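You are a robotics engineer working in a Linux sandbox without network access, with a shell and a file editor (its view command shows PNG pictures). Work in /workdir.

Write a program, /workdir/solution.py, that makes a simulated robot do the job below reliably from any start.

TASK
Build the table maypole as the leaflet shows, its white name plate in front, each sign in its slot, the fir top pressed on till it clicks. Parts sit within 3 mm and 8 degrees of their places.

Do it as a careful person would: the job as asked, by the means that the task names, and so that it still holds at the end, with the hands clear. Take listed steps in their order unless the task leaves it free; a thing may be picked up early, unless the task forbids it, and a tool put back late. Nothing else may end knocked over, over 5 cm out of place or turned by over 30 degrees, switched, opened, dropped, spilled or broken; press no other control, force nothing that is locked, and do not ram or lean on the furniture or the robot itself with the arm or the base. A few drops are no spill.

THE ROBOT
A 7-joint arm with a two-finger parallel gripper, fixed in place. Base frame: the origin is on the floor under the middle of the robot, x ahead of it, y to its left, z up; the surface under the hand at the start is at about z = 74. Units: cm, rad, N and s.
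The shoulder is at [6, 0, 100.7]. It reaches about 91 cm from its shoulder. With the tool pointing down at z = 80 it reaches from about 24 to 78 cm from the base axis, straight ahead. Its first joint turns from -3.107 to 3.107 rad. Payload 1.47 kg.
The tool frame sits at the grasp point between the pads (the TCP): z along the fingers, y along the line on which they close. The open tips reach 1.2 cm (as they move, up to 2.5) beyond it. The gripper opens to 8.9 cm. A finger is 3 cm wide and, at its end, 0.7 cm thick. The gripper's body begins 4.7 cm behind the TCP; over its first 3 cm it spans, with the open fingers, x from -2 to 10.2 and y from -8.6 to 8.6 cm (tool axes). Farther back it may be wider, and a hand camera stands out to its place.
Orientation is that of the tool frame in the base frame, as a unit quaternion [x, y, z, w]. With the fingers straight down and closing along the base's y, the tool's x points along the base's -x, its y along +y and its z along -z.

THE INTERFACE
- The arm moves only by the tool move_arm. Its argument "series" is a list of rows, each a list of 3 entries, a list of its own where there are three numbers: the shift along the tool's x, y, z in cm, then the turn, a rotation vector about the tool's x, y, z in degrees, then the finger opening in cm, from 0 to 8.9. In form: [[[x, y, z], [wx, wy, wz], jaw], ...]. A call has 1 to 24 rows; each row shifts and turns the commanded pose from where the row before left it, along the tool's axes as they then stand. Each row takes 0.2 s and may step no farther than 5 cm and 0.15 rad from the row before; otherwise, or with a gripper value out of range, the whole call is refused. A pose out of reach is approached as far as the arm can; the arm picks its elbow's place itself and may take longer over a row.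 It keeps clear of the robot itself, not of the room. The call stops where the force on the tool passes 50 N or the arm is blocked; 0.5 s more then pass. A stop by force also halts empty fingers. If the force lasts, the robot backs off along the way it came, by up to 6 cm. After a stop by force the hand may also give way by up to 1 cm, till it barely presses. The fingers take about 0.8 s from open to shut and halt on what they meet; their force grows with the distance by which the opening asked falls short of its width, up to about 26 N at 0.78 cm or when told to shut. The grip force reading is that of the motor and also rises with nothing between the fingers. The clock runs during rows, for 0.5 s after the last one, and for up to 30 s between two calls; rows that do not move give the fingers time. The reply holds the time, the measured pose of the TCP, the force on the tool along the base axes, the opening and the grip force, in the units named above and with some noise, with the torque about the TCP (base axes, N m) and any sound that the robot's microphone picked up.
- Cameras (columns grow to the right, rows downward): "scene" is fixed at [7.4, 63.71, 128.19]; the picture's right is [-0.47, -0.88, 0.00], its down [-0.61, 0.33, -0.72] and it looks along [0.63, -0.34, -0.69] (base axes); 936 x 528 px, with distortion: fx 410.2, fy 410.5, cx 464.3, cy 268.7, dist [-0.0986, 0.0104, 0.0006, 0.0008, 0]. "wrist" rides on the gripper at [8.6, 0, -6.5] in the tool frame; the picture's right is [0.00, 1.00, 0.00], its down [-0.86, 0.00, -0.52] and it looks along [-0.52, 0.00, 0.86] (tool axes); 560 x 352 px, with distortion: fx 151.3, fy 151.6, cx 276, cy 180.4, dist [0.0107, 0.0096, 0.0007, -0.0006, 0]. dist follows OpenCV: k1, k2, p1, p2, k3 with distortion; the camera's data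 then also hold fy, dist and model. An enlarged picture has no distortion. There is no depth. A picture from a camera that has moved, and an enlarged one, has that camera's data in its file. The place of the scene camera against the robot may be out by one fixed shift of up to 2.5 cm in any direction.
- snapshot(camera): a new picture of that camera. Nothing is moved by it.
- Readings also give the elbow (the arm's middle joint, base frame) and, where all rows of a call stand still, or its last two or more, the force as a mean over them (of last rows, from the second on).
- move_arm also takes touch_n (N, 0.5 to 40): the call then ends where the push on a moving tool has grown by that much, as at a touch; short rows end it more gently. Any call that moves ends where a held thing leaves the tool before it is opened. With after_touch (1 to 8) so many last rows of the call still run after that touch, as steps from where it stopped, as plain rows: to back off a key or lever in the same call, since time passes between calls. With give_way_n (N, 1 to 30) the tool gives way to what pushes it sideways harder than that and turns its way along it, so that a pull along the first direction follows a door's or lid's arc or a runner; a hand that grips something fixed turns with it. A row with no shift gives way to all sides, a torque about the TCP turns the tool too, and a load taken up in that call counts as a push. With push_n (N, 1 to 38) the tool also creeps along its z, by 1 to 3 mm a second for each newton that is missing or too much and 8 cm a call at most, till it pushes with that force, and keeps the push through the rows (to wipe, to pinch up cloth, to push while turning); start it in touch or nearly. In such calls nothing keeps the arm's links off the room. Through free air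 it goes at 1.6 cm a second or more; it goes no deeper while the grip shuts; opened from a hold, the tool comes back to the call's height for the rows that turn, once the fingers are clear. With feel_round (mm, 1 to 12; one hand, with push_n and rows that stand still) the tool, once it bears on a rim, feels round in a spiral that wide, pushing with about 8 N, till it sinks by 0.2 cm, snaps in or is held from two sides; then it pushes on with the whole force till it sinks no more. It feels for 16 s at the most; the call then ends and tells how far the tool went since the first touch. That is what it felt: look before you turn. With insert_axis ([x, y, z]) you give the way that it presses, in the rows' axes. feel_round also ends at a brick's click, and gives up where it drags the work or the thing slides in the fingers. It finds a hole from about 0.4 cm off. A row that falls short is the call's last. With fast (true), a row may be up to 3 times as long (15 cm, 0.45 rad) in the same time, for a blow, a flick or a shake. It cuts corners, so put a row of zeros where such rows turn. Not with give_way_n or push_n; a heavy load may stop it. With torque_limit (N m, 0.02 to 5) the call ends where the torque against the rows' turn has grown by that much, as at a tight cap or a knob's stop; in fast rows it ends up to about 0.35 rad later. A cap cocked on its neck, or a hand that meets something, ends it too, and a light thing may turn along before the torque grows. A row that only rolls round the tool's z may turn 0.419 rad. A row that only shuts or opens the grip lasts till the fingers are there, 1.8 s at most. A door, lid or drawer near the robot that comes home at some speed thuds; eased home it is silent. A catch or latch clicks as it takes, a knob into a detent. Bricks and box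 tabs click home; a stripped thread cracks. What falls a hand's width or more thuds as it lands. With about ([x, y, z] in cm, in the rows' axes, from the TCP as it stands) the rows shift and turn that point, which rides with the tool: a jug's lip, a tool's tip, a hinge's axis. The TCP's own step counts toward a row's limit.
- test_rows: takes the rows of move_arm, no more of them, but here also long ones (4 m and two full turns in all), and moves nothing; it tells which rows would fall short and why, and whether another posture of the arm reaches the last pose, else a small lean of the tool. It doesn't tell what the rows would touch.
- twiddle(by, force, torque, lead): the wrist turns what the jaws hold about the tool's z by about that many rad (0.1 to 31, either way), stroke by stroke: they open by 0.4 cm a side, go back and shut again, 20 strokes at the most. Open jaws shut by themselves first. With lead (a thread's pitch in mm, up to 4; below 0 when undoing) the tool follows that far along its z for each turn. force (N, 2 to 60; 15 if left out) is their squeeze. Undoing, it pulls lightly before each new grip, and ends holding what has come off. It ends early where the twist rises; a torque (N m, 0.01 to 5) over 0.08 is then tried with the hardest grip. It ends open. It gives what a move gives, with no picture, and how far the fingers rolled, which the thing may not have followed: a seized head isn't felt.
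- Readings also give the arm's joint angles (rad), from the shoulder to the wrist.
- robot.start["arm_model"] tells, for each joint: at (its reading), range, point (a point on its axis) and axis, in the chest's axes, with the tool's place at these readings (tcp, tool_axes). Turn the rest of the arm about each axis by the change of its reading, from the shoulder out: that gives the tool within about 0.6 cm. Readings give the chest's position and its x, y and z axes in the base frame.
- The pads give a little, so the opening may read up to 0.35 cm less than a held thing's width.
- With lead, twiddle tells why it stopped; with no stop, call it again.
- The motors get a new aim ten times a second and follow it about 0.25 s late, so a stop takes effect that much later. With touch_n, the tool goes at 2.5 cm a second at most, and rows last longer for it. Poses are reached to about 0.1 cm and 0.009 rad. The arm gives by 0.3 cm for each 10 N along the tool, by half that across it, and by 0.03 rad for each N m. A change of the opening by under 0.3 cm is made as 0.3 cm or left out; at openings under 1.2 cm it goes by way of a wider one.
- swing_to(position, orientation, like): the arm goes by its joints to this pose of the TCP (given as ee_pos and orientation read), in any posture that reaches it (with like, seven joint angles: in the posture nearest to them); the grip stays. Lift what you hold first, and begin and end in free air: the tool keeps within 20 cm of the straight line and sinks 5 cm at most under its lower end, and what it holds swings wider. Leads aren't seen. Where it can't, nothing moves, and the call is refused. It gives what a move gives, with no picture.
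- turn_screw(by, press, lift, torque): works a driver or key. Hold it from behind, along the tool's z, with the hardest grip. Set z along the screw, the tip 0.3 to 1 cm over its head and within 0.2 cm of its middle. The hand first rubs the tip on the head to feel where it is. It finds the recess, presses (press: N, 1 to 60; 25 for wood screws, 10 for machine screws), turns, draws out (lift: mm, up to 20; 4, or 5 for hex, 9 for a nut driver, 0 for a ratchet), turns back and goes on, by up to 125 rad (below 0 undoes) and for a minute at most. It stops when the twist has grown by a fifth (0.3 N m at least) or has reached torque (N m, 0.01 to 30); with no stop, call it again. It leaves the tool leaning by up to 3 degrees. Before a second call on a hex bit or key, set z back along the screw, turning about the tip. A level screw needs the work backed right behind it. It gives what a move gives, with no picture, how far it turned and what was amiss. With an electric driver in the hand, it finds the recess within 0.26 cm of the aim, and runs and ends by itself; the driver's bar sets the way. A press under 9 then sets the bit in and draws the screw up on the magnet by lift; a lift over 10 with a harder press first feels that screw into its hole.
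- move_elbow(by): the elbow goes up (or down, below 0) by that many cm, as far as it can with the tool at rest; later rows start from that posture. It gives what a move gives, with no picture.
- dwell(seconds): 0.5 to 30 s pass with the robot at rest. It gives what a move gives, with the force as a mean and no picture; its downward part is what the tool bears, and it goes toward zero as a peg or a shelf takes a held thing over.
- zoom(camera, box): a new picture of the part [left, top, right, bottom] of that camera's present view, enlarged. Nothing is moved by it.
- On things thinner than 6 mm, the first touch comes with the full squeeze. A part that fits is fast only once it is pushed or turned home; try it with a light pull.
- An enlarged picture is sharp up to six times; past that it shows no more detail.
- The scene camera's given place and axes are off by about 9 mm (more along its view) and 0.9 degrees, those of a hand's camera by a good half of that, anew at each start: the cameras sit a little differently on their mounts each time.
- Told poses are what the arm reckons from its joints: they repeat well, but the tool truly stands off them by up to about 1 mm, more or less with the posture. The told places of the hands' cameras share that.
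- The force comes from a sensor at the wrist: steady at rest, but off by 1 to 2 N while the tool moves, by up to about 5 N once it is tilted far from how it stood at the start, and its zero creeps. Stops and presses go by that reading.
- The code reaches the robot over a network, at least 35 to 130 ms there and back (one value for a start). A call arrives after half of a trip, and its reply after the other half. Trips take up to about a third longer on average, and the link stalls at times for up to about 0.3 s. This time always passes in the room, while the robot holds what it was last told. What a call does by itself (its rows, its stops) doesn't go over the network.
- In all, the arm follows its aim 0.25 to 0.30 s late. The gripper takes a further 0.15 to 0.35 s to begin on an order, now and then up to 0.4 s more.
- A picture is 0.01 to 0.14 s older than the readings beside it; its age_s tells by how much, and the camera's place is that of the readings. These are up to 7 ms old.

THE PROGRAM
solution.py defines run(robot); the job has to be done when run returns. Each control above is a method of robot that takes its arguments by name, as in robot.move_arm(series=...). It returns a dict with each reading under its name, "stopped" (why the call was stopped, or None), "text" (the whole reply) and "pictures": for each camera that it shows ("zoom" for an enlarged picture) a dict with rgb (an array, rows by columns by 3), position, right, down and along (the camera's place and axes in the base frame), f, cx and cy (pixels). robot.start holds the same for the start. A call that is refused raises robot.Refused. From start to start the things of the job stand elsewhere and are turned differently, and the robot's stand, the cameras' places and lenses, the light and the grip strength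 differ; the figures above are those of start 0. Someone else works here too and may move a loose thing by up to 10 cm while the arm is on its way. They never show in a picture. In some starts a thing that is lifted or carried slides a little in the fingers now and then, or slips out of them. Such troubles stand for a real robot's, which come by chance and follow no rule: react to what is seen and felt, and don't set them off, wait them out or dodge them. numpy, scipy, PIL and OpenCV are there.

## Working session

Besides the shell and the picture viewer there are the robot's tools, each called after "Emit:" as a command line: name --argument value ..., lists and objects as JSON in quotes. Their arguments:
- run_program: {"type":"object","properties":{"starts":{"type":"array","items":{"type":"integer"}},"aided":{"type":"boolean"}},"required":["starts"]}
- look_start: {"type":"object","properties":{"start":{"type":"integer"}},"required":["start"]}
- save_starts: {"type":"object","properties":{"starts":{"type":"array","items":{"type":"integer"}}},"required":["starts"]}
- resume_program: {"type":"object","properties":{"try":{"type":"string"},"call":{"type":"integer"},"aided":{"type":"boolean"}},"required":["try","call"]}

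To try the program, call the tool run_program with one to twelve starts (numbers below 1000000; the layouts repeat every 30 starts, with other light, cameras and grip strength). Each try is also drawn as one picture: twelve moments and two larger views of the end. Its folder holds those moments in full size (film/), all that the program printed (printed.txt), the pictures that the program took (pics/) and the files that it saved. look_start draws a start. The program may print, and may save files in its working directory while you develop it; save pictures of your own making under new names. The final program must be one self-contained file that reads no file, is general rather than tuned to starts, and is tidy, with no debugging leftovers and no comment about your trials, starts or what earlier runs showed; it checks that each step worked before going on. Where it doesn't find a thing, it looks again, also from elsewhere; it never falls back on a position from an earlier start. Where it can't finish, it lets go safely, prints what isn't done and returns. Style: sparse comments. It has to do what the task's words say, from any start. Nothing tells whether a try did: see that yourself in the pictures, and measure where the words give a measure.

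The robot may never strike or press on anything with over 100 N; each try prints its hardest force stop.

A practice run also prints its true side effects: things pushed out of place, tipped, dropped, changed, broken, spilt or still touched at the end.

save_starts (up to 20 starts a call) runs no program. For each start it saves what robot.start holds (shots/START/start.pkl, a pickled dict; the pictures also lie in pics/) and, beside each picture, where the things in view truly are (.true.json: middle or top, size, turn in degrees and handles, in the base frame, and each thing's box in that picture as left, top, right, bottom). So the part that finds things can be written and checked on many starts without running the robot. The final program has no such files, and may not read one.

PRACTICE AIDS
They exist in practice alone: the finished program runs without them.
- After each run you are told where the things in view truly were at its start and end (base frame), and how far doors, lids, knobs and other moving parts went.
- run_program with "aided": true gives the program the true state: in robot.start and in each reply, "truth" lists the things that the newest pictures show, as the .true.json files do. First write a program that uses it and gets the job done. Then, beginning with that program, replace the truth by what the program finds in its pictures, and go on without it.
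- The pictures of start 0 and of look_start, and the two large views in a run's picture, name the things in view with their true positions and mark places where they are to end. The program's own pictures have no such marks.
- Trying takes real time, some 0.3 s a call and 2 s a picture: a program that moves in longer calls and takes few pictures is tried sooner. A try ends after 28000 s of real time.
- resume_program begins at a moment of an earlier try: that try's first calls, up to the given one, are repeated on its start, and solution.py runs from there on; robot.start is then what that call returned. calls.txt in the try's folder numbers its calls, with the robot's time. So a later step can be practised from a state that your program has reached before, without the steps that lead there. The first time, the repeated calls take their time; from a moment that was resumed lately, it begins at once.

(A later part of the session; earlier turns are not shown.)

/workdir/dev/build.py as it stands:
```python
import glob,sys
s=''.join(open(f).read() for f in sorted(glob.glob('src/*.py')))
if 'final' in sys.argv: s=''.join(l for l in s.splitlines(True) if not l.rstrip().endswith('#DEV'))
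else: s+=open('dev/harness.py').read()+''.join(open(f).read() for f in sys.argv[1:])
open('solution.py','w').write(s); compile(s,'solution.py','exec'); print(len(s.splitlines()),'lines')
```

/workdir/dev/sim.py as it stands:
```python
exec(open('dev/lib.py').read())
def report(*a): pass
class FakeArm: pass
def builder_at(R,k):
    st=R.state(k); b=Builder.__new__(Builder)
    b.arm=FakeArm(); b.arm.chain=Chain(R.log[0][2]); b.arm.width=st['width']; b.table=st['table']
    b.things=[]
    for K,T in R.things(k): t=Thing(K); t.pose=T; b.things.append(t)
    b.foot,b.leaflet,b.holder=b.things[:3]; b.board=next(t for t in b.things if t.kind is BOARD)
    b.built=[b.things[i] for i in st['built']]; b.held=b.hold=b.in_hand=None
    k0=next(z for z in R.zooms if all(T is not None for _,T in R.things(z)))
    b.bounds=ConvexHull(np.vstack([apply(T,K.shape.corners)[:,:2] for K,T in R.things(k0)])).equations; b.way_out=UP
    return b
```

```bash
cd /workdir && cat src/i_build.py dev/harness.py
```

```text
# ---------------------------------------------------------------- building

def tries(side, twisty):
    """Small changes of pose with which a part is offered to its seat; the place is least sure towards side."""
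    shifts = np.vstack([circle(0.1, 0, 4)[[0, 2, 1, 3]], circle(0.22, 0, 8), circle(0.36, 0, 2)])
    turns = [turn(z=0.22 * k) for k in (1, -1, 2, -2, 3, -3)] * twisty
    return [pose()] * 2 + turns + [pose(p) for p in apply(turn(z=side), shifts)]


def tab_shows(before, after, in_hand):
    """Whether the end of the held sign's tab is still to be seen in the second view as it was in the first."""
    corners = apply(before.hand @ in_hand, box(1.45, 0.6, -0.1, 0.45, ANY).corners)
    region = cv2.fillConvexPoly(np.zeros(before.image.shape[:2]), cv2.convexHull(np.int32(before.project(corners))), 1)
    tab = region * (before.colours[WOOD] > 0.5)
    same = np.abs(np.log((after.image + 0.05) / (before.image + 0.05))).max(2) < 0.3
    note('  tab', round(tab.sum() / region.sum(), 2), round(np.sum(tab * same) / (tab.sum() + 1), 2))  #DEV
    return np.sum(tab * same) > 0.62 * tab.sum() + 0.01 * region.sum()


class Builder(Handler):
    def mate(self, step):
        return self.holder if step.on is None else self.built[step.on]

    def goal(self, step):
        """Where the step's part belongs, on the maypole as it stands."""
        mate = self.mate(step)
        if step.kind in SIGNS:
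            return self.facing(mate.pose, HALF) @ step.seat
        T = self.facing(mate.pose @ step.seat, QUARTER)
        play = HALF if mate.kind is TIP else 0.04
        return T @ turn(z=np.clip(self.skew(T), -play, play))

    def seats(self, part, step):
        """The step, and for a sign the holder's free slots, in which it can be stood for a new grip."""
        if part.kind not in SIGNS or self.holder.pose is None:
            return [step]
        slots, others = [step._replace(on=None, seat=slot) for slot in HOLDER_SLOTS], self.room(part, self.holder).tree
        return [step] + [slot for slot in slots if others.query(apply(self.goal(slot), part.shape.cloud))[0].min() > 0.8]

    def seated(self, part, step):
        off = inv(self.goal(step)) @ part.pose
        proud = 0.6 if step.kind in (*POLES, FIR_TOP) else 0.45 if part in self.built else 0.3
        return np.hypot(*off[:2, 3]) < 0.5 and -0.8 < off[2, 3] < proud and lean(off) < 0.12

    def finished(self, part):
        """Whether a part on its seat has clicked or is lined up, whichever it needs."""
        if part.kind is FIR_TOP:
            return self.arm.clicked
        limit = 0.2 / part.shape.radius if part.kind in SLABS else 0.1
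        return part.kind in (*SIGNS, TIP) or abs(self.skew(part.pose)) < limit

    def unload(self, part):
        """Takes off another part that lies on this one; tells whether there was any."""
        for other in self.loose() * (part.kind in SLABS):
            if other is not part and other.kind.holds and other.pose is not None:
                if self.bears(part, other.shape, other.pose):
                    self.locate(other)
                    self.move_over(other)
                    return True
        return False

    def fetch(self, part, step):
        """Takes the part so that it can go on its seat, or else makes that possible."""
        if self.unload(part):
            return
        room, seats = self.room(part), self.seats(part, step)

        def grip_from(T, choices=1):
            return next(filter(None, (direct_grip(room, room, seat, T, self.goal(seat), choices) for seat in seats)), None)
        grip = grip_from(part.pose, 16)
        if grip:
            note('  grip', round(grip.cost, 2), grip.hold.width, grip.opening, 'tilt', round(np.degrees(np.arctan2(grip.tool[2, 0], -grip.tool[2, 2]))), 'yaw', round(np.degrees(azimuth(grip.tool)), 1), grip.out)  #DEV
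            self.take(part, grip)
        else:
            self.move_over(part, grip_from)

    def shift_mate(self, mate, T):
        """Notes a new pose for a part of the maypole; a cross arm takes its signs along."""
        for sign in self.signs_on(mate):
            sign.pose = T @ inv(mate.pose) @ sign.pose
        mate.pose = T

    def signs_on(self, mate):
        return [part for part, step in zip(self.built[1:], STEPS) if step.kind in SIGNS and self.mate(step) is mate
                and part.pose is not None and self.seated(part, step)]

    def sight_seat(self, step, spin):
        """Measures, from both sides of the way down, the part that the held one goes on."""
        mate, views = self.mate(step), []
        others, mouth = self.known(mate), apply(self.goal(step), step.depth * UP)
        H = shift(z=step.depth + 4) @ self.goal(step) @ spin @ inv(self.in_hand)

        def merit(P):
            sight = Sight(self.eyes.lens, P, self.eyes.mount, self.arm.width, (self.held.shape, self.in_hand))
            points, _, _, _, weight, _ = outline(mate.shape, mate.pose, sight, others)
            near = np.exp(-np.sum((apply(mate.pose, points) - mouth) ** 2, axis=1) / 9)
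            return np.log(weight @ near + 0.01) - 0.06 * apart(H, P)[0]
        for side in (1, -1):
            poses = [shift(z=up) @ H @ shift(x, side * y, -back)
                     for up, x, y, back in itertools.product((0, -5), (0, -4, -8), (3.5, 7), (0, 4, 9))]
            if self.go_first(sorted(poses, key=merit, reverse=True)):
                views.append(self.shoot(mouth - UP, 6.5))
        spread = [0.15, 0.15, 0.01, 0.001, 0.003, 0.03 * (mate.kind not in POLES)]
        T = refine(mate.shape, mate.pose, views, spread, others, (0.45,) + FINE)
        note('  mate', delta(self.foot.pose, mate.pose, T), round(agreement(mate.shape, T, views, others), 2), *[np.round((inv(H) @ v.hand)[:3, 3]) for v in views])  #DEV
        if agreement(mate.shape, T, views, others) > 0.45:
            self.shift_mate(mate, T)
        elif not self.measure(mate):
            self.set_aside()
            self.locate(mate) if mate is self.holder else self.locate_maypole()
            raise Trouble('the %s was not where it had been' % mate.kind.name)

    def measure(self, part):
        """Inspects a part of the maypole."""
        before, there = part.pose, self.inspect(part)
        after, part.pose = part.pose, before
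        self.shift_mate(part, after)
        return there

    def insert(self, steps):
        """Lowers the held part, by touch, onto the first of the seats that its grip allows, and lets go."""
        arm, kind = self.arm, self.held.kind
        self.look_in_hand()
        for step in steps:
            seat = seating(self.room(), step, self.goal(step), inv(self.in_hand), self.hold.width)
            if seat:
                break
        else:
            raise BadGrip('the %s cannot be set in this grip' % kind.name)
        _, spin, opening = seat
        note('  TO HOLDER', step.seat[:3, 3]) if step.on is None else 0  #DEV
        self.sight_seat(step, spin)
        goal = self.goal(step) @ spin
        self.go(shift(z=step.depth + 3) @ goal @ inv(self.in_hand))
        arm.clicked = False
        for k, change in enumerate(tries(azimuth(inv(self.in_hand)), self.hold.round and kind in POLES)):
            if k % 2 == 0 and self.look_in_hand():
                raise Trouble('the %s slid in the fingers' % kind.name)
            if self.offer(step, goal @ change):
                return self.finish(step, goal, opening)
        raise BadGrip('the %s does not find its seat' % kind.name)

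    def offer(self, step, goal):
        """Tries once to lower the held part to the goal; if it will not go, lifts it off again."""
        arm, slack = self.arm, min(0.275 * step.depth, 0.45)

        def height():
            self.check_hold()
            return (inv(goal) @ arm.hand @ self.in_hand)[2, 3]

        def look_at_tab():
            return self.mate(step).kind in ARMS and self.eyes.shoot((arm.hand @ self.in_hand)[:3, 3], 2.5)
        arm.settle(shift(z=step.depth + slack) @ goal @ inv(self.in_hand), self.in_hand[:3, 3])
        before, above = look_at_tab(), arm.aim
        star = itertools.cycle(circle(0.13, 0, 7)[[0, 2, 4, 6, 1, 3, 5]])
        arm.follow([pose(next(star) - z * UP) @ above for z in np.arange(0.15, 2.15 * slack, 0.022)], touch_n=2.5)
        felt = height() - step.depth  #DEV
        arm.line(pose(np.r_[above[:2, 3], arm.aim[2, 3]], above[:3, :3]))
        arm.line(shift(z=-3.3 * slack) @ above, step=0.1, touch_n=2.5)
        note('  peck', (inv(goal) @ arm.hand @ self.in_hand)[:3, 3] - step.depth * UP, round(felt, 2), arm.force)  #DEV
        missed = before and tab_shows(before, look_at_tab(), self.in_hand)  # a cross arm tips too easily to be felt
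        rest = 0.25 * (step.kind is FIR_TOP)
        if height() < step.depth - 1.5 * slack and not missed:
            for force in (2.5, 3) if step.kind in SIGNS else (4, 6, 9):
                if height() > rest + 0.4 * slack:
                    arm.line(shift(z=0.25 - slack - height()) @ arm.aim, step=0.25, touch_n=force)
                    note('  down', (inv(goal) @ arm.hand @ self.in_hand)[:3, 3], arm.force)  #DEV
            if height() < rest + slack:
                return True
        arm.line(shift(z=step.depth + slack + 0.1 - height()) @ arm.aim, step=0.3)
        return False

    def finish(self, step, T, opening):
        """Turns the held part about the pole till the pose T lines up, and lets go."""
        part, mate, angle = self.held, self.mate(step), self.skew(T)
        if abs(angle) > 0.01 and part.kind is not FIR_TOP and mate is not self.holder:
            twist = mate.pose @ turn(z=angle) @ inv(mate.pose)
            note('  twist', round(np.degrees(angle), 1))  #DEV
            self.arm.line(twist @ self.arm.aim, step=0.15, touch_n=6)
            turned = mate if part.kind in SIGNS else part
            self.shift_mate(turned, twist @ turned.pose)
        self.let_go(opening)

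    def press(self, part):
        """Presses the part down with the tips of the shut fingers, ever harder, till it clicks."""
        arm, tips = self.arm, tip_reach(0) * UP
        top = apply(part.pose, part.shape.top(pose()) * UP)
        arm.set_jaw(0)
        if not self.go_first(hand_pose(top + 3 * UP, side, tilt) @ pose(-tips) for tilt in (0, 0.15, 0.3)
                             for side in (azimuth(arm.aim), arm.chain.bearing(top))):
            raise NoWay('the hand cannot get over the %s' % part.kind.name)
        arm.settle(shift(z=-2.4) @ arm.aim, tips)
        arm.line(shift(z=-1.6) @ arm.aim, step=0.12, touch_n=2.5)
        start = arm.hand
        note('  touch top', apply(arm.hand, tips) - top)  #DEV
        for _ in range(24):
            moved = arm.follow([shift(z=-0.2) @ arm.aim] * 3, slack=6)
            note('  press', arm.hand[:3, 3] - start[:3, 3], arm.force, arm.width, arm.reply.get('heard'))  #DEV
            if arm.clicked or not moved or arm.force[2] > 43 or start[2, 3] - arm.hand[2, 3] > 1.2:
                break
        arm.follow([blend(arm.aim, arm.hand, t) for t in (0.2, 0.4, 0.6, 0.8, 1)])
        self.back_off()

    def touch_up(self, part, step):
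        """Presses a part on its seat home, or takes hold of it to line it up; tells if there was no more to do."""
        if self.finished(part) or part.touch_ups == 3:
            return True
        part.touch_ups += 1
        if part.kind is FIR_TOP:
            self.press(part)
            return False
        grip = min(itertools.islice(picks(self.room(part), part.kind, part.pose, final=False), 8),
                   key=lambda g: g.cost, default=None)
        note('  TOUCH UP', grip and np.array(grip.hold.point))  #DEV
        if grip:
            self.grasp(part, grip)
            self.finish(step, part.pose, grip.opening)
        return not grip

    def persist(self, task, part, *arguments):
        """Repeats a task on the part, getting over mishaps, till it tells that it is done."""
        trouble = None
        for _ in range(16):
            try:
                if trouble:
                    self.recover(None if isinstance(trouble, (BadGrip, NoWay)) else part)
                    trouble = None
                if task(part, *arguments):
                    return
            except Lost:
                raise
            except Trouble as mishap:
                print('Trying again:', mishap)
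                trouble = mishap
        raise Trouble('all tries with the %s have failed' % part.kind.name)

    def put_on(self, part, step):
        """Takes the part a stage nearer to its seat; tells whether it is seen to be there."""
        if self.held:
            self.insert(self.seats(part, step))
        self.locate(part, [shift(z=z) @ self.goal(step) for z in np.arange(0, step.depth + 0.4, 0.7)])
        off = inv(self.goal(step)) @ part.pose; note('  off seat', off[:3, 3], round(np.degrees(lean(off)), 1), 'skew', round(np.degrees(self.skew(part.pose)), 1)) if np.hypot(*off[:2, 3]) < 3 else 0  #DEV
        if not self.seated(part, step):
            self.fetch(part, step)
            return False
        return self.touch_up(part, step)

    def line_up(self, part, step):
        return not self.measure(part) or self.touch_up(part, step)

    def prospect(self, part, T, k):
        """The cost of taking the part from T to its seat once the first k steps are done."""
        poses = [self.foot.pose]
        for step in STEPS:
            poses.append(poses[step.on] @ step.seat)
        maypole = [(step.kind.shape, P) for step, P in zip(STEPS[:k], poses[1:])]
        widened = [(shape, pose(p) @ P) for shape, P in maypole for p in circle(1, 0, 5)]
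        grip = direct_grip(self.room(part, also=widened), self.room(part, also=maypole), STEPS[k], T, poses[k + 1], 1)
        return grip.cost if grip else np.inf

    def bring_out(self, part, k):
        """Moves the part into the open if it would be hard to get at for step k; tells whether it lies well."""
        if self.held:
            self.set_aside()
        self.locate(part)
        if self.prospect(part, part.pose, k) < np.inf:
            return True
        if not self.unload(part):
            self.move_over(part, lambda T: self.prospect(part, T, k) < np.inf)
        return False

    def lay_out(self):
        """Gives the part for each step, and sees to it that the maypole will cut none of them off."""
        parts = [next(thing for thing in self.things if thing.kind is step.kind) for step in STEPS]
        lower, upper = [k for k, step in enumerate(STEPS) if step.kind is SECTION]

        def urgency(section):
            if section.pose is None:
                return False, 0
            return self.bears(parts[lower + 1], section.shape, section.pose), self.prospect(section, section.pose, upper)
        parts[upper], parts[lower] = sorted((thing for thing in self.things if thing.kind is SECTION), key=urgency)
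        for k, part in enumerate(parts[2:], 2):
            if part.pose is not None and self.prospect(part, part.pose, k) == np.inf:
                note('STEP OUT', part.kind.name)  #DEV
                self.persist(self.bring_out, part, k)
        return parts

    def mend(self):
        """Looks over the cross arms and the signs that are on, and puts them right."""
        for part, step in zip(self.built[1:], STEPS):
            if part.kind in (*SLABS, *SIGNS):
                note('STEP MEND', part.kind.name)  #DEV
                part.touch_ups = 0
                self.persist(self.put_on if part.kind in SIGNS else self.line_up, part, step)

    def build(self):
        self.take_stock()
        for part, step in zip(self.lay_out(), STEPS):
            if step.kind in (SHORT_ARM, LARGE_WREATH):  # these will be in the way of what is under them
                self.mend()
            note('STEP', step.kind.name)  #DEV
            self.persist(self.put_on, part, step)
            self.built.append(part)
        self.mend()

    def undone(self):
        """The names of the parts that are not known to be on as they should."""
        names = [step.kind.name for part, step in zip(self.built[1:], STEPS) if part.pose is None or part is self.held
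                 or self.mate(step).pose is None or not (self.seated(part, step) and self.finished(part))]
        return names + [step.kind.name for step in STEPS[len(self.built) - 1:]]

    def withdraw(self):
        """Empties the hand and takes it well away from the maypole."""
        self.recover(None)
        side = self.arm.chain.bearing(self.arm.hand[:3, 3])
        base = self.arm.chain.shoulder * (1, 1, 0)
        self.go_first(hand_pose(base + apply(turn(z=side), (radius, 0, self.table + 46)), side, 0.3) for radius in (34, 42))


def run(robot):
    builder = Builder(robot)
    TAP.builder = builder  #DEV
    try:
        builder.build()
    except Trouble as trouble:
        print('Stopped: %s.' % trouble)
    undone = builder.undone()
    print('Not in place: %s.' % ', '.join(undone) if undone else 'The maypole is built.')
    try:
        builder.withdraw()
    except Trouble as trouble:
        print('The hand is not clear: %s.' % trouble)


# ---- dev harness
import pickle, time, traceback, builtins
np.set_printoptions(precision=2, suppress=True, linewidth=200)
NOTES = []
class Tap:
    builder = None
    def __init__(s, robot):
        s.r = robot; s.Refused = robot.Refused; s.start = robot.start; s.log = [('start', {}, s.strip(robot.start), None)]; s.truth = []; s.t = 0; s.places = {}
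    def strip(s, o):
        return dict(o, pictures={c: {k: v for k, v in p.items() if k != 'rgb'} for c, p in (o.get('pictures') or {}).items()})
    def state(s):
        b = s.builder
        return b and dict(things=[(t.kind.name, t.pose) for t in b.things], held=b.held and b.things.index(b.held), in_hand=b.in_hand, hold=b.hold and tuple(b.hold), mount=b.eyes.mount, told=b.eyes.told, tc=b.eyes.table_colour, table=b.table, width=b.arm.width, built=[b.things.index(t) for t in b.built])
    def __getattr__(s, name):
        def call(**kw):
            o = getattr(s.r, name)(**kw); s.log.append((name, kw, s.strip(o), s.state() if name == 'zoom' else None)); s.t = o.get('t', s.t)
            if o.get('truth') and name == 'zoom': s.truth = o['truth']
            if o.get('heard') or o.get('stopped') and 'as much as was asked' not in o['stopped']: note('!!', name, o.get('stopped'), o.get('heard'), o.get('ee_pos'), o.get('grip_width'))
            return o
        return call
def note(*a): NOTES.append(' '.join(['[%d %.0fs]' % (len(TAP.log) - 1, TAP.t)] + [str(x) for x in a]))
def print(*a): note('>>', *a)
def delta(frame, A, B):
    D = inv(frame) @ B @ inv(A) @ frame
    return '(%.2f %.2f %.2f|%.1f %.1f %.1f)' % (*D[:3, 3], *np.degrees(rotvec(D[:3, :3])))
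def report(tag, thing, score, *more):
    text = ''
    if thing.pose is not None:
        text = '%s lean %.0f yaw %.1f' % (thing.middle, np.degrees(lean(thing.pose)), np.degrees(heading(thing.pose[:3, 0])))
        L = [t for t in TAP.truth if thing.kind.name in t['name']]
        if L and tag != 'find':
            t = min(L, key=lambda t: np.linalg.norm(thing.middle - t['centre'])); text += ' err %s yaw %s tilt %s' % (thing.middle - t['centre'], t['yaw'], t['tilt'])
    note(' ', tag, thing.kind.name, '%.2f' % score, text, *more)
_run = run
def run(robot):
    global TAP
    TAP = Tap(robot); t0 = time.process_time()
    try: _run(TAP)
    except Exception: print('CRASH', traceback.format_exc())
    note('cpu', round(time.process_time() - t0))
    pickle.dump(TAP.log, open('log.pkl', 'wb')); open('notes.txt', 'w').write('\n'.join(NOTES) + '\n')
```

```bash
cd /workdir && python3 dev/build.py final && python3 -m pyflakes solution.py 2>&1 | head; awk 'length>120' solution.py | wc -l; cat dev/t_search.py; cat dev/ev.sh; cat dev/sum.py
```

```text
2077 lines
python3.13: No module named pyflakes
7
import os; os.environ['OMP_NUM_THREADS']=os.environ['OPENBLAS_NUM_THREADS']='1'
exec(open('dev/sim.py').read())
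def note(*a): pass
cv2.setNumThreads(1)
RS={}
def setup(f):
    D=pickle.load(open(f,'rb'))
    if D['run'] not in RS: RS.clear(); RS[D['run']]=Run(D['run'])
    R=RS[D['run']]; st=R.state(D['k']); b=builder_at(R,D['k']); V=[]
    for p,png in D['pics']:
        pic=dict(p,rgb=cv2.imdecode(np.frombuffer(png,np.uint8),1)[:,:,::-1].copy())
        V.append(View(pic,told(pic)@inv(st['told']),st['mount'],st['tc'],st['width']))
    part=b.things[D['i']]; part.hint=np.array(D['hint']); part.handled=True
    return D,b,part,Sweep(V,np.array(D['centre']),24)
def one(f):
    D,b,part,sw=setup(f); t=time.time()
    C=b.candidates(part,sw,b.known()); c=np.array(D['truth']['centre'])
    d=[np.linalg.norm(apply(T,part.shape.middle)-c) for _,T in C]
    good=[k for k,x in enumerate(d) if x<1.0 and abs(np.degrees(lean(C[k][1]))-D['truth']['tilt'])%180<25]
    r=good[0] if good else -1
    return r,'%s %s rank %d %s truth %s tilt %s hint %.0f | %s %.0fs'%(f[9:-4],part.kind.name,r,'%.2f'%C[r][0] if good else '',np.round(apply(inv(b.foot.pose),c),1),D['truth']['tilt'],np.linalg.norm((c-part.hint)[:2]),' '.join('%.2f@%.1f/%.0f'%(a,x,np.degrees(lean(T))) for (a,T),x in list(zip(C,d))[:3]),time.time()-t),(C[r][0] if good else 0)
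if __name__=='__main__' and 'all' in sys.argv:
    import multiprocessing as mp
    with mp.Pool(2) as P: out=P.map(one,sorted(glob.glob('dev/data/*.pkl')),chunksize=8)
    for r,s,a in out:
        if r!=0 or a<0.5: print(s)
    print(len(out),'first',sum(r==0 for r,_,_ in out),'missed',sum(r<0 for r,_,_ in out))
#!/bin/bash
# ev.sh RUNNO : the events of each start
for d in runs/$1_start*; do echo == $d; grep -E "INJECT|>>|SHOVE|DRAG|RELAY|ASIDE|TO HOLDER|left the tool${2:+|$2}" $d/notes.txt | grep -v "again: dropped" | sed -E 's/ +/ /g; s/ [0-9]+s\]/]/; s/\[ /[/g; s/ \]/]/g; s/([^0-9])0\.([0-9])/\1.\2/g; s/(\.[0-9][0-9])[0-9]+/\1/g; s/INJECT drop from \[[^]]*\]/DROP/; s/>> Trying again:/>>/' | cut -c1-130 | awk '{k=$0; sub(/^\[[^]]*\] /,"",k); if (k==p) {n++} else {if (n) print "   (x" n+1 ")"; n=0; print}; p=k}'; done
# usage: sum.py RUNNO  -> compact summary
import sys,glob,re
for d in sorted(glob.glob(f'runs/{sys.argv[1]}_start*'),key=lambda d:int(d.split('start')[1])):
    try: L=open(d+'/notes.txt').read().splitlines()
    except Exception: print(d,'no notes'); continue
    print('==',d,L[-1], 'pecks',sum(' peck ' in l for l in L)); step='';n=0
    for l in L:
        if 'STEP' in l: step=l.split('STEP')[1]
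        if re.search('>>|!!|SLID|RELAY|SHOVE|STEP OUT|ASIDE|TOUCH UP|INJECT',l) and 'None snap' not in l:
            n+=1
            if n<=int(sys.argv[2] if len(sys.argv)>2 else 8) or 'Stopped' in l or 'built' in l or 'Not in' in l: print('  ',step[:14].ljust(14),re.sub(r'\s+',' ',l).replace('; the commanded pose is now the measured one','')[:210])
```

Emit:
run_program --starts '[33,40]'

```text
start 33: the program ran to its end; ended at 1265 s after 908 calls; force stops 0; side effects: none; picture: runs/027_start33/film.png
truly, at the start (base frame, cm): striped pole section middle [11.6, 53.2, 78.2], turned -109.0 degrees; long cross arm middle [23.6, 33.8, 74.6], turned -43.0 degrees; striped pole section middle [8.3, 61.7, 78.2], turned 158.0 degrees; short cross arm middle [5.5, 53.4, 74.6], turned -39.0 degrees; striped pole tip middle [24.7, 55.4, 81.4], turned -65.0 degrees; blue stein sign middle [45.2, 19.6, 77.0], turned -44.0 degrees; yellow skep sign middle [35.9, 19.8, 77.0], turned -44.0 degrees; white heart sign middle [50.1, 14.9, 77.0], turned -44.0 degrees; green fir sign middle [45.6, 10.3, 77.0], turned -44.0 degrees; red bell sign middle [40.8, 15.1, 77.0], turned -44.0 degrees; black flower sign middle [40.3, 24.4, 77.0], turned -44.0 degrees; large wreath middle [54.3, 34.1, 75.4], turned -143.0 degrees; small wreath middle [69.4, 7.7, 75.4], turned 110.0 degrees; little fir top middle [71.3, 24.3, 75.3], turned 8.0 degrees; peg board middle [24.7, 55.4, 75.2], turned -65.0 degrees; maypole foot middle [37.5, 38.9, 76.1], turned -45.0 degrees
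truly, at the end (base frame, cm): striped pole section middle [37.4, 38.9, 80.6], turned -135.0 degrees; long cross arm middle [37.4, 39.0, 82.5], turned -45.0 degrees; striped pole section middle [37.4, 38.9, 87.3], turned 134.0 degrees; short cross arm middle [37.4, 38.9, 89.2], turned -46.0 degrees; striped pole tip middle [37.4, 38.9, 96.0], turned -49.0 degrees; blue stein sign middle [31.1, 45.2, 84.5], turned -45.0 degrees; yellow skep sign middle [34.2, 42.2, 84.5], turned -44.0 degrees; white heart sign middle [40.7, 35.7, 84.5], turned -45.0 degrees; green fir sign middle [43.8, 32.6, 84.5], turned -45.0 degrees; red bell sign middle [34.3, 42.2, 91.2], turned -47.0 degrees; black flower sign middle [40.6, 35.7, 91.2], turned -46.0 degrees; large wreath middle [37.4, 38.9, 96.7], turned -135.0 degrees; small wreath middle [37.4, 38.9, 99.5], turned 136.0 degrees; little fir top middle [37.4, 38.9, 103.8], turned 133.0 degrees
Trying again: the white heart sign slid in the fingers
Trying again: the arm was stopped on its way
The maypole is built.

start 40: the program ran to its end; ended at 1593 s after 1108 calls; force stops 0; side effects: none; picture: runs/027_start40/film.png
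truly, at the start (base frame, cm): striped pole section middle [18.4, 68.0, 78.2], turned -81.0 degrees; long cross arm middle [12.3, 44.7, 74.6], turned 114.0 degrees; striped pole section middle [5.5, 45.3, 75.1], turned 107.0 degrees; short cross arm middle [32.7, 49.0, 74.6], turned 87.0 degrees; striped pole tip middle [33.9, 63.2, 81.4], turned -46.0 degrees; blue stein sign middle [65.0, 14.6, 77.0], turned -53.0 degrees; yellow skep sign middle [55.8, 16.1, 77.0], turned -53.0 degrees; white heart sign middle [69.1, 9.2, 77.0], turned -53.0 degrees; green fir sign middle [64.0, 5.3, 77.0], turned -53.0 degrees; red bell sign middle [59.9, 10.7, 77.0], turned -53.0 degrees; black flower sign middle [60.9, 20.0, 77.0], turned -53.0 degrees; large wreath middle [56.0, 40.5, 75.4], turned -99.0 degrees; small wreath middle [80.2, 15.4, 75.4], turned 111.0 degrees; little fir top middle [68.2, 23.2, 76.8], turned -23.0 degrees; peg board middle [33.9, 63.2, 75.2], turned -46.0 degrees; maypole foot middle [41.0, 35.4, 76.1], turned -45.0 degrees
truly, at the end (base frame, cm): striped pole section middle [41.1, 35.3, 87.3], turned -135.0 degrees; long cross arm middle [41.0, 35.3, 82.5], turned 134.0 degrees; striped pole section middle [41.0, 35.3, 80.6], turned 135.0 degrees; short cross arm middle [41.1, 35.3, 89.2], turned 134.0 degrees; striped pole tip middle [41.1, 35.3, 96.0], turned -45.0 degrees; blue stein sign middle [34.8, 41.8, 84.5], turned -45.0 degrees; yellow skep sign middle [37.8, 38.6, 84.5], turned -46.0 degrees; white heart sign middle [44.2, 32.1, 84.5], turned -46.0 degrees; green fir sign middle [47.3, 28.8, 84.5], turned -45.0 degrees; red bell sign middle [37.9, 38.5, 91.2], turned -46.0 degrees; black flower sign middle [44.3, 32.0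, 91.2], turned -46.0 degrees; large wreath middle [41.1, 35.3, 96.7], turned -45.0 degrees; small wreath middle [41.0, 35.3, 99.5], turned 135.0 degrees; little fir top middle [41.1, 35.3, 103.8], turned -158.0 degrees
Trying again: the arm was stopped on its way
Trying again: the pole section slid in the fingers
Trying again: the yellow skep sign slid in the fingers
Trying again: the arm was stopped on its way
Trying again: the arm was stopped on its way
The maypole is built.
```

```bash
cd /workdir && ls runs/027_start40 && head -c 1500 runs/027_start40/calls.txt && grep -n -i "stop\|left\|short" runs/027_start40/calls.txt | cut -c1-200 | head -20; cat runs/027_start40/printed.txt
```

```text
calls.txt
film
film.png
pics
printed.txt
solution.py
1 0.1 s snapshot
2 1.6 s move_arm
3 4.4 s swing_to
4 4.6 s zoom
5 6.1 s swing_to
6 6.2 s zoom
7 10.8 s swing_to
8 10.9 s zoom
9 12.5 s swing_to
10 12.6 s zoom
11 17.7 s move_arm
12 17.8 s zoom
13 19.3 s move_arm
14 19.4 s zoom
15 21.2 s move_arm
16 21.3 s zoom
17 24.3 s move_arm
18 24.4 s zoom
19 26.6 s move_arm
20 26.7 s zoom
21 32.2 s move_arm
22 32.4 s zoom
23 34.4 s move_arm
24 34.5 s zoom
25 39.4 s move_arm
26 39.5 s zoom
27 39.7 s zoom
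28 41.6 s move_arm
29 41.8 s zoom
30 41.9 s zoom
31 43.9 s move_arm
32 45.1 s swing_to
33 45.2 s zoom
34 45.3 s zoom
35 47.4 s move_arm
36 47.5 s zoom
37 47.7 s zoom
38 49.7 s move_arm
39 51.0 s swing_to
40 51.2 s zoom
41 51.3 s zoom
42 53.3 s move_arm
43 53.4 s zoom
44 53.6 s zoom
45 55.5 s move_arm
46 55.7 s zoom
47 55.8 s zoom
48 57.8 s move_arm
49 57.9 s zoom
50 58.0 s zoom
51 90.3 s move_arm
52 90.4 s zoom
53 91.8 s move_arm
54 92.9 s move_arm
55 94.0 s swing_to
56 94.2 s zoom
57 98.9 s move_arm
58 100.3 s move_arm
59 101.6 s move_arm
60 101.7 s zoom
61 104.8 s move_arm
62 105.6 s move_arm
63 106.5 s move_arm
64 107.4 s move_arm
65 108.2 s move_arm
66 109.1 s move_arm
67 109.2 s zoom
68 110.1 s move_arm
69 111.0 s move_arm
70 111.9 s move_arm
71 113.3 s move_arm
72 115.4 s move_arm
73 115.5 s zoom
74 117.7 s move_arm
75 119.6 s move_arm
76 120.6 s move_arm
77 125.8 s move_arm
78 126.7 s move_arm
79 127.9 s move_arm
80 129.8 s move_arm
81 131.9 s move_arm
82 133.2 s move_arm
83 134.3 s move_arm
84 134.4 s zoom
85 135.7 s move_arm
86 1Trying again: the arm was stopped on its way
Trying again: the pole section slid in the fingers
Trying again: the yellow skep sign slid in the fingers
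Trying again: the arm was stopped on its way
Trying again: the arm was stopped on its way
The maypole is built.
```

View /workdir/runs/027_start40/film.png

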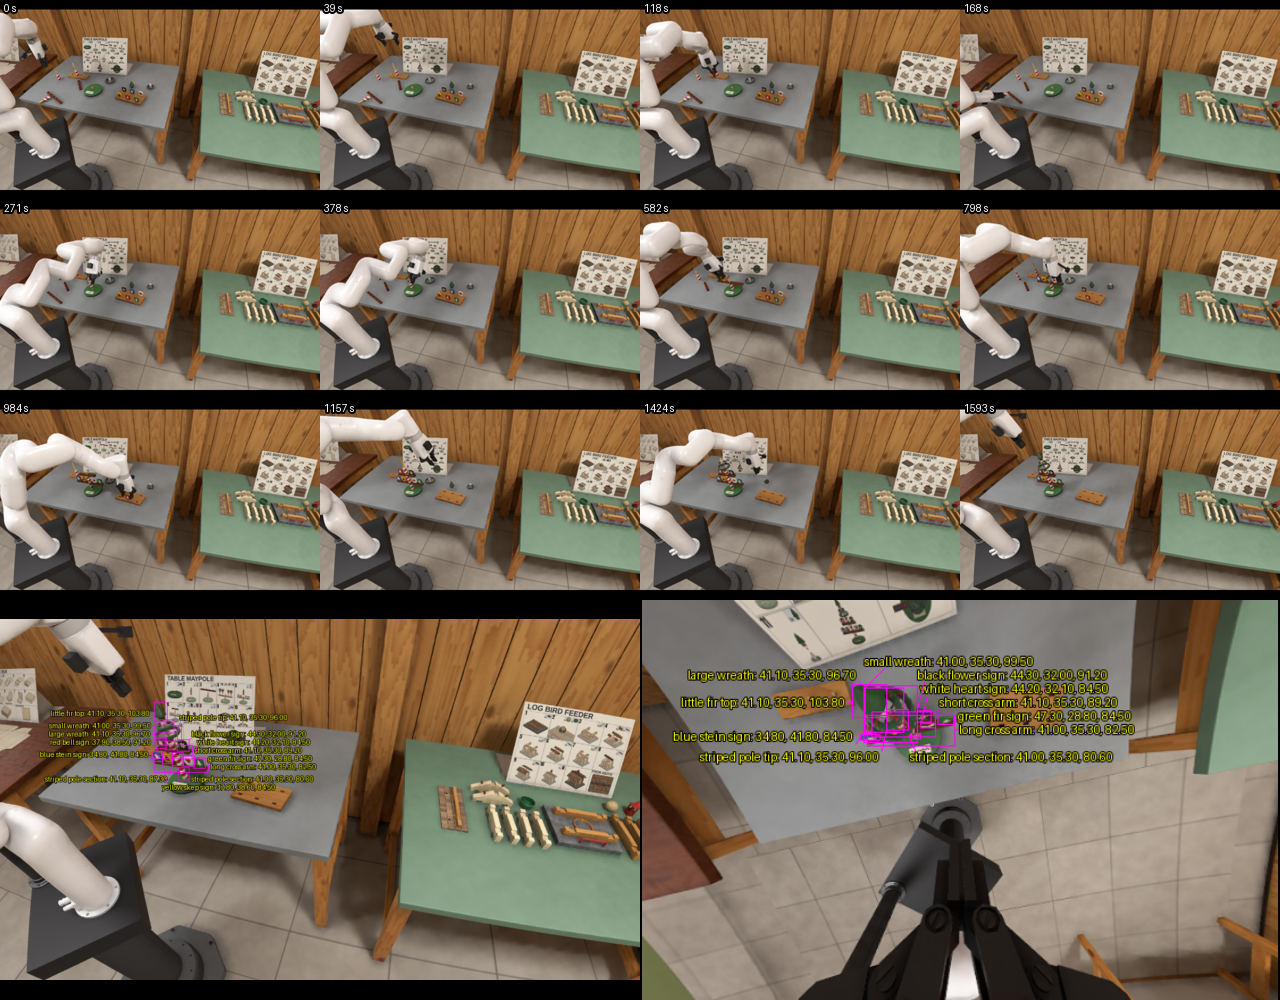

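```bash
cd /workdir && cp solution.py dev/final_027.py && python3 dev/build.py && cat dev/sim.py dev/lib.py dev/ed.py dev/keep_data.py dev/x_droponly.py dev/x_drop.py
```

```text
2150 lines
exec(open('dev/lib.py').read())
def report(*a): pass
class FakeArm: pass
def builder_at(R,k):
    st=R.state(k); b=Builder.__new__(Builder)
    b.arm=FakeArm(); b.arm.chain=Chain(R.log[0][2]); b.arm.width=st['width']; b.table=st['table']
    b.things=[]
    for K,T in R.things(k): t=Thing(K); t.pose=T; b.things.append(t)
    b.foot,b.leaflet,b.holder=b.things[:3]; b.board=next(t for t in b.things if t.kind is BOARD)
    b.built=[b.things[i] for i in st['built']]; b.held=b.hold=b.in_hand=None
    k0=next(z for z in R.zooms if all(T is not None for _,T in R.things(z)))
    b.bounds=ConvexHull(np.vstack([apply(T,K.shape.corners)[:,:2] for K,T in R.things(k0)])).equations; b.way_out=UP
    return b
import glob as _g
for _f in sorted(_g.glob('src/*.py')): exec(compile(open(_f).read(),_f,'exec'))
exec(open('dev/util.py').read())
def note(*a): print(*a)
import glob as _gl
def _find(a):
    fs=[f for f in sorted(_gl.glob('/workdir/src/*.py')) if a in open(f).read()]
    assert fs,('not found',a)
    return fs
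def sub(a,b,n=1):
    fs=_find(a); assert n==0 or (len(fs)==1 and open(fs[0]).read().count(a)==1),('many',a)
    for f in fs: s=open(f).read(); open(f,'w').write(s.replace(a,b))
def between(a,b,new):
    fs=_find(a); assert len(fs)==1,('many',a); f=fs[0]
    s=open(f).read(); assert s.count(a)==1,('many',a); i=s.index(a); j=s.index(b,i+1) if b else len(s); open(f,'w').write(s[:i]+new+s[j:])
exec(open('dev/lib.py').read())
import os,re,ast
os.makedirs('dev/data',exist_ok=True)
for d in glob.glob('runs/%s_start*'%sys.argv[1]):
    R=Run(d[5:])
    B=[l for l in R.notes if 'DATA begin' in l]; E=[l for l in R.notes if 'DATA end' in l]
    for a,b in zip(B,E):
        k=int(b[1:].split()[0]); n=int(b.split('DATA end')[1].split()[0]); i=int(a.split('DATA begin')[1].split()[0])
        zs=R.last(k,n); K=R.things(k)[i][0]
        tr=[t for z in zs for t in R.truth(z,K.name) if t['centre'][2]<80.5]
        if not tr or tr[0]['centre'][2]<70: continue
        pics=[(dict(R.log[z][2]['pictures']['zoom']),open(R.files[z],'rb').read()) for z in zs]
        pickle.dump(dict(run=d[5:],k=k,i=i,hint=ast.literal_eval(a[a.rindex('['):]),centre=ast.literal_eval(b[b.rindex('['):]),truth=tr[-1],pics=pics),open('dev/data/%s_%d.pkl'%(d[5:],k),'wb'))
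print(len(glob.glob('dev/data/*')))
def build(self):
    self.take_stock(); arm = self.arm
    rng = np.random.default_rng(int(abs(self.eyes.mount[0, 3]) * 1e5) % 9973)
    parts = self.lay_out()
    for part, step in zip(parts[:2], STEPS): self.persist(self.put_on, part, step); self.built.append(part)
    order = [parts[k] for k in (9, 3, 9, 5, 4, 9, 3, 2, 8, 9, 10, 10, 6, 7, 11, 12, 13, 11, 12)]
    for part in order:
        try:
            if part.pose is None or not self.inspect(part): continue
            grip = min(itertools.islice(picks(self.room(part), part.kind, part.pose, False), 10), key=lambda g: g.cost, default=None)
            if not grip: note('no pick', part.kind.name); continue
            self.take(part, grip)
            side = heading((self.foot.pose @ shift(y=10) - arm.hand)[:3, 3]) + rng.normal() * 0.7
            room = self.room(); far = rng.choice([2, 14])
            for _ in range(60):
                H = pose(apply(turn(z=side), (rng.uniform(0, far), 0, rng.uniform(1, 8)))) @ arm.aim @ turn(*rng.normal(size=3) * (0.2, 0.25 + 0.6 * (part.kind in WREATHS), 0.5))
                q = arm.chain.solve(H)
                if q is not None and room.gap(q) > 2.5: break
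            self.go(H)
            w = arm.width
            arm.set_jaw(w + 2.5); arm.follow([arm.aim] * 5); arm.set_jaw(0)
            self.recover(None)
            note('DATA begin', self.things.index(part), part.hint.tolist())
            sweep = self.look_round(part.hint)
            note('DATA end', len(sweep.views), sweep.centre.tolist())
            self.review(sweep, [other for other in self.loose() if other is not part])
            tr = [t for t in TAP.truth if part.kind.name in t['name'] and t['centre'][2] < 80.5]
            if tr and tr[0]['centre'][2] > 70:
                found = sightings(part.kind, sweep.views, self.known(), [self.below(np.array(tr[0]['centre']))])
                for _, T in found[:2]:
                    part.pose = T
                    if self.inspect(part): break
                    part.pose = None
        except Trouble as t:
            print('trouble', t)
            try: self.recover(None)
            except Trouble: return
Builder.build = build
_take = Builder.take
DROPPED = set(); RNG = []
def take(self, part, grip):
    _take(self, part, grip)
    if not RNG: RNG.append(np.random.default_rng(int(abs(self.eyes.mount[0, 3]) * 1e5) % 9973))
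    rng, arm = RNG[0], self.arm
    if part in DROPPED or rng.random() > CHANCE(part.kind): DROPPED.add(part); return
    DROPPED.add(part)
    side = heading((self.foot.pose @ shift(y=10) - arm.hand)[:3, 3]) + rng.normal() * 0.7
    room = self.room()
    for _ in range(60):
        H = pose(apply(turn(z=side), (rng.uniform(1, 16), 0, rng.uniform(1, 10)))) @ arm.aim @ turn(*rng.normal(size=3) * (0.2, 0.25, 0.5))
        q = arm.chain.solve(H)
        if q is not None and room.gap(q) > 2.5: break
    else: return
    self.go(H)
    w = arm.width
    arm.set_jaw(w + 2.5); arm.follow([arm.aim] * 5); arm.set_jaw(0)
    note('INJECT drop from', np.round(apply(arm.hand @ self.in_hand, part.shape.middle), 1), part.kind.name, [(t['centre'], t['tilt']) for t in arm.reply['truth'] if part.kind.name in t['name']])
    raise Trouble('dropped')
Builder.take = take
_persist = Builder.persist
def persist(self, task, part, *a):
    if getattr(part, 'given_up', 0): return
    try: _persist(self, task, part, *a)
    except Trouble as t:
        if part.kind not in SIGNS: raise
        print('Stopped with sign', t); part.given_up = 1; self.recover(None)
Builder.persist = persist
CHANCE = lambda kind: 1 if kind in SIGNS else 0.35 if kind in (SECTION, LONG_ARM, SHORT_ARM) else 0.7
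```

Emit:
run_program --starts '[40,33]' --aided true

```text
start 40: the program ran to its end; ended at 1859 s after 1277 calls; force stops 0; side effects: mp bell is still touched; picture: runs/028_start40/film.png
truly, at the start (base frame, cm): striped pole section middle [18.4, 68.0, 78.2], turned -81.0 degrees; long cross arm middle [12.3, 44.7, 74.6], turned 114.0 degrees; striped pole section middle [5.5, 45.3, 75.1], turned 107.0 degrees; short cross arm middle [32.7, 49.0, 74.6], turned 87.0 degrees; striped pole tip middle [33.9, 63.2, 81.4], turned -46.0 degrees; blue stein sign middle [65.0, 14.6, 77.0], turned -53.0 degrees; yellow skep sign middle [55.8, 16.1, 77.0], turned -53.0 degrees; white heart sign middle [69.1, 9.2, 77.0], turned -53.0 degrees; green fir sign middle [64.0, 5.3, 77.0], turned -53.0 degrees; red bell sign middle [59.9, 10.7, 77.0], turned -53.0 degrees; black flower sign middle [60.9, 20.0, 77.0], turned -53.0 degrees; large wreath middle [56.0, 40.5, 75.4], turned -99.0 degrees; small wreath middle [80.2, 15.4, 75.4], turned 111.0 degrees; little fir top middle [68.2, 23.2, 76.8], turned -23.0 degrees; peg board middle [33.9, 63.2, 75.2], turned -46.0 degrees; maypole foot middle [41.0, 35.4, 76.1], turned -45.0 degrees
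truly, at the end (base frame, cm): striped pole section middle [41.0, 35.4, 87.3], turned -135.0 degrees; long cross arm middle [41.0, 35.4, 82.5], turned 135.0 degrees; striped pole section middle [41.0, 35.4, 80.6], turned -135.0 degrees; short cross arm middle [41.1, 35.4, 89.2], turned 135.0 degrees; striped pole tip middle [41.1, 35.4, 96.0], turned -45.0 degrees; blue stein sign middle [34.6, 41.8, 84.5], turned -45.0 degrees; yellow skep sign middle [37.8, 38.6, 84.5], turned -44.0 degrees; white heart sign middle [44.2, 32.2, 84.5], turned -45.0 degrees; green fir sign middle [47.3, 29.1, 84.5], turned -45.0 degrees; red bell sign middle [12.6, 49.3, 75.7], turned 130.0 degrees; black flower sign middle [44.3, 32.2, 91.2], turned -45.0 degrees; large wreath middle [56.0, 40.5, 75.4], turned -99.0 degrees; small wreath middle [80.2, 15.4, 75.4], turned 111.0 degrees; little fir top middle [68.2, 23.2, 76.8], turned -23.0 degrees; peg board middle [33.9, 63.2, 75.2], turned -46.0 degrees; maypole foot middle [41.0, 35.4, 76.1], turned -45.0 degrees

start 33: the program ran to its end; ended at 1221 s after 889 calls; force stops 0; side effects: none; picture: runs/028_start33/film.png
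truly, at the start (base frame, cm): striped pole section middle [11.6, 53.2, 78.2], turned -109.0 degrees; long cross arm middle [23.6, 33.8, 74.6], turned -43.0 degrees; striped pole section middle [8.3, 61.7, 78.2], turned 158.0 degrees; short cross arm middle [5.5, 53.4, 74.6], turned -39.0 degrees; striped pole tip middle [24.7, 55.4, 81.4], turned -65.0 degrees; blue stein sign middle [45.2, 19.6, 77.0], turned -44.0 degrees; yellow skep sign middle [35.9, 19.8, 77.0], turned -44.0 degrees; white heart sign middle [50.1, 14.9, 77.0], turned -44.0 degrees; green fir sign middle [45.6, 10.3, 77.0], turned -44.0 degrees; red bell sign middle [40.8, 15.1, 77.0], turned -44.0 degrees; black flower sign middle [40.3, 24.4, 77.0], turned -44.0 degrees; large wreath middle [54.3, 34.1, 75.4], turned -143.0 degrees; small wreath middle [69.4, 7.7, 75.4], turned 110.0 degrees; little fir top middle [71.3, 24.3, 75.3], turned 8.0 degrees; peg board middle [24.7, 55.4, 75.2], turned -65.0 degrees; maypole foot middle [37.5, 38.9, 76.1], turned -45.0 degrees
truly, at the end (base frame, cm): striped pole section middle [37.5, 38.9, 80.6], turned -135.0 degrees; long cross arm middle [37.5, 38.9, 82.5], turned -45.0 degrees; striped pole section middle [37.5, 38.9, 87.3], turned 135.0 degrees; short cross arm middle [37.5, 38.9, 89.2], turned -45.0 degrees; striped pole tip middle [37.5, 38.9, 96.0], turned -45.0 degrees; blue stein sign middle [31.1, 45.3, 84.5], turned -45.0 degrees; yellow skep sign middle [34.3, 42.1, 84.5], turned -45.0 degrees; white heart sign middle [40.7, 35.6, 84.5], turned -46.0 degrees; green fir sign middle [43.7, 32.5, 84.5], turned -45.0 degrees; red bell sign middle [34.2, 42.0, 91.2], turned -45.0 degrees; black flower sign middle [40.7, 35.6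, 91.2], turned -44.0 degrees; large wreath middle [37.5, 38.9, 96.7], turned -132.0 degrees; small wreath middle [37.5, 38.9, 99.5], turned 135.0 degrees; little fir top middle [37.5, 38.9, 103.8], turned 133.0 degrees
```

```bash
cd /workdir && python3 dev/sum.py 028 60
```

```text
== runs/028_start33 [889 1221s] cpu 187 pecks 15
    OUT fir top   [50 58s] STEP OUT fir top
    OUT fir top   [55 94s] RELAY [64.26 19.81 76.62] 1.9850000000027221 3.6 [0. 0. 6.04]
    OUT fir top   [75 115s] in hand fir top 0.73 [71.33 24.41 78.34] lean 112 yaw -123.9 err [0.03 0.01 0.04] yaw 10.0 tilt 112 SLID [0.71 0.68 0.73] (-0.08 0.05 0.21|-0.2 1.7 -0.0)
    small wreath  [732 990s] TOUCH UP [0. 0. 2.4]
    fir top       [774 1044s] in hand fir top 0.69 [65.42 21.82 78.26] lean 112 yaw -129.2 err [0.02 0.02 0.06] yaw 20.0 tilt 112 SLID [0.64 0.6 0.68] (-0.09 0.06 0.24|-0.3 1.9 0.1)
    MEND black fl [888 1218s] >> The maypole is built.
== runs/028_start40 [1276 1859s] cpu 216 pecks 34
    OUT short cro [50 63s] STEP OUT short cross arm
    OUT short cro [55 98s] RELAY [22.52 53.65 73.98] 0.0 2.0 [0. 0. 6.]
    pole section  [92 156s] >> Trying again: it found no way there; nothing moved
    long cross ar [301 449s] in hand long cross arm 0.81 [40.98 35.31 88.1 ] lean 0 yaw 134.7 err [-0.02 0.01 -0. ] yaw 135.0 tilt 0 SLID [0.81 0.78 0.73] (0.01 -0.00 0.26|-0.0 0.1 -0.0)
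    long cross ar [301 449s] >> Trying again: the long cross arm slid in the fingers
    black flower  [682 966s] in hand black flower sign 0.84 [44.26 31.98 94.83] lean 0 yaw -44.6 err [-0.04 -0.12 -0.07] yaw -45.0 tilt 0 SLID [0.41 0.84 0.53] (-0.01 -0.00 0.39|0.0 -0.0 -0.3)
    black flower  [682 966s] >> Trying again: the black flower sign slid in the fingers
    pole tip      [735 1030s] !! move_arm stopped in row 6: the held thing left the tool None [39.36, 55.98, 92.87] 0.0
    pole tip      [735 1030s] >> Trying again: the arm was stopped on its way
    MEND red bell [1017 1452s] !! move_arm stopped in row 7: the held thing left the tool thud [32.93, 39.91, 97.64] 0.0
    MEND red bell [1017 1452s] >> Trying again: the arm was stopped on its way
    MEND red bell [1036 1474s] RELAY [10.23 49.76 75.02] 1.5708054839042036 5.0 [0. 0. 6.]
    MEND red bell [1037 1479s] >> Trying again: no clear way for the arm
    MEND red bell [1042 1484s] RELAY [10.23 49.71 75.02] 1.5708034395114312 5.0 [0. 0. 6.]
    MEND red bell [1043 1488s] >> Trying again: no clear way for the arm
    MEND red bell [1048 1493s] RELAY [10.46 50.59 75.02] 1.5708049831118764 5.0 [0. 0. 6.]
    MEND red bell [1049 1497s] >> Trying again: no clear way for the arm
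    MEND red bell [1054 1502s] RELAY [10.39 50.41 75.02] 1.5708025158690915 5.0 [0. 0. 6.]
    MEND red bell [1055 1505s] >> Trying again: no clear way for the arm
    MEND red bell [1060 1511s] RELAY [10.3 50.15 75.02] 1.5708020087293881 5.0 [0. 0. 6.]
    MEND red bell [1061 1515s] >> Trying again: no clear way for the arm
    MEND red bell [1066 1520s] RELAY [10.24 49.85 75.02] 1.5708039216299898 5.0 [0. 0. 6.]
    MEND red bell [1126 1621s] in hand red bell sign 0.79 [55.29 15.85 81.19] lean 0 yaw 126.9 err [-0.01 0.05 -0.01] yaw -53.0 tilt 2 SLID [0.4 0.79 0.77] (0.26 0.04 0.27|-0.0 0.0 0.1)
    MEND red bell [1126 1621s] >> Trying again: the red bell sign slid in the fingers
    MEND red bell [1268 1840s] >> Stopped: all tries with the red bell sign have failed.
    MEND red bell [1268 1840s] >> Not in place: short cross arm, red bell sign, large wreath, small wreath, fir top.
    MEND red bell [1270 1845s] ASIDE [11.24 48.33 74.32] 0.8641556357788702
```

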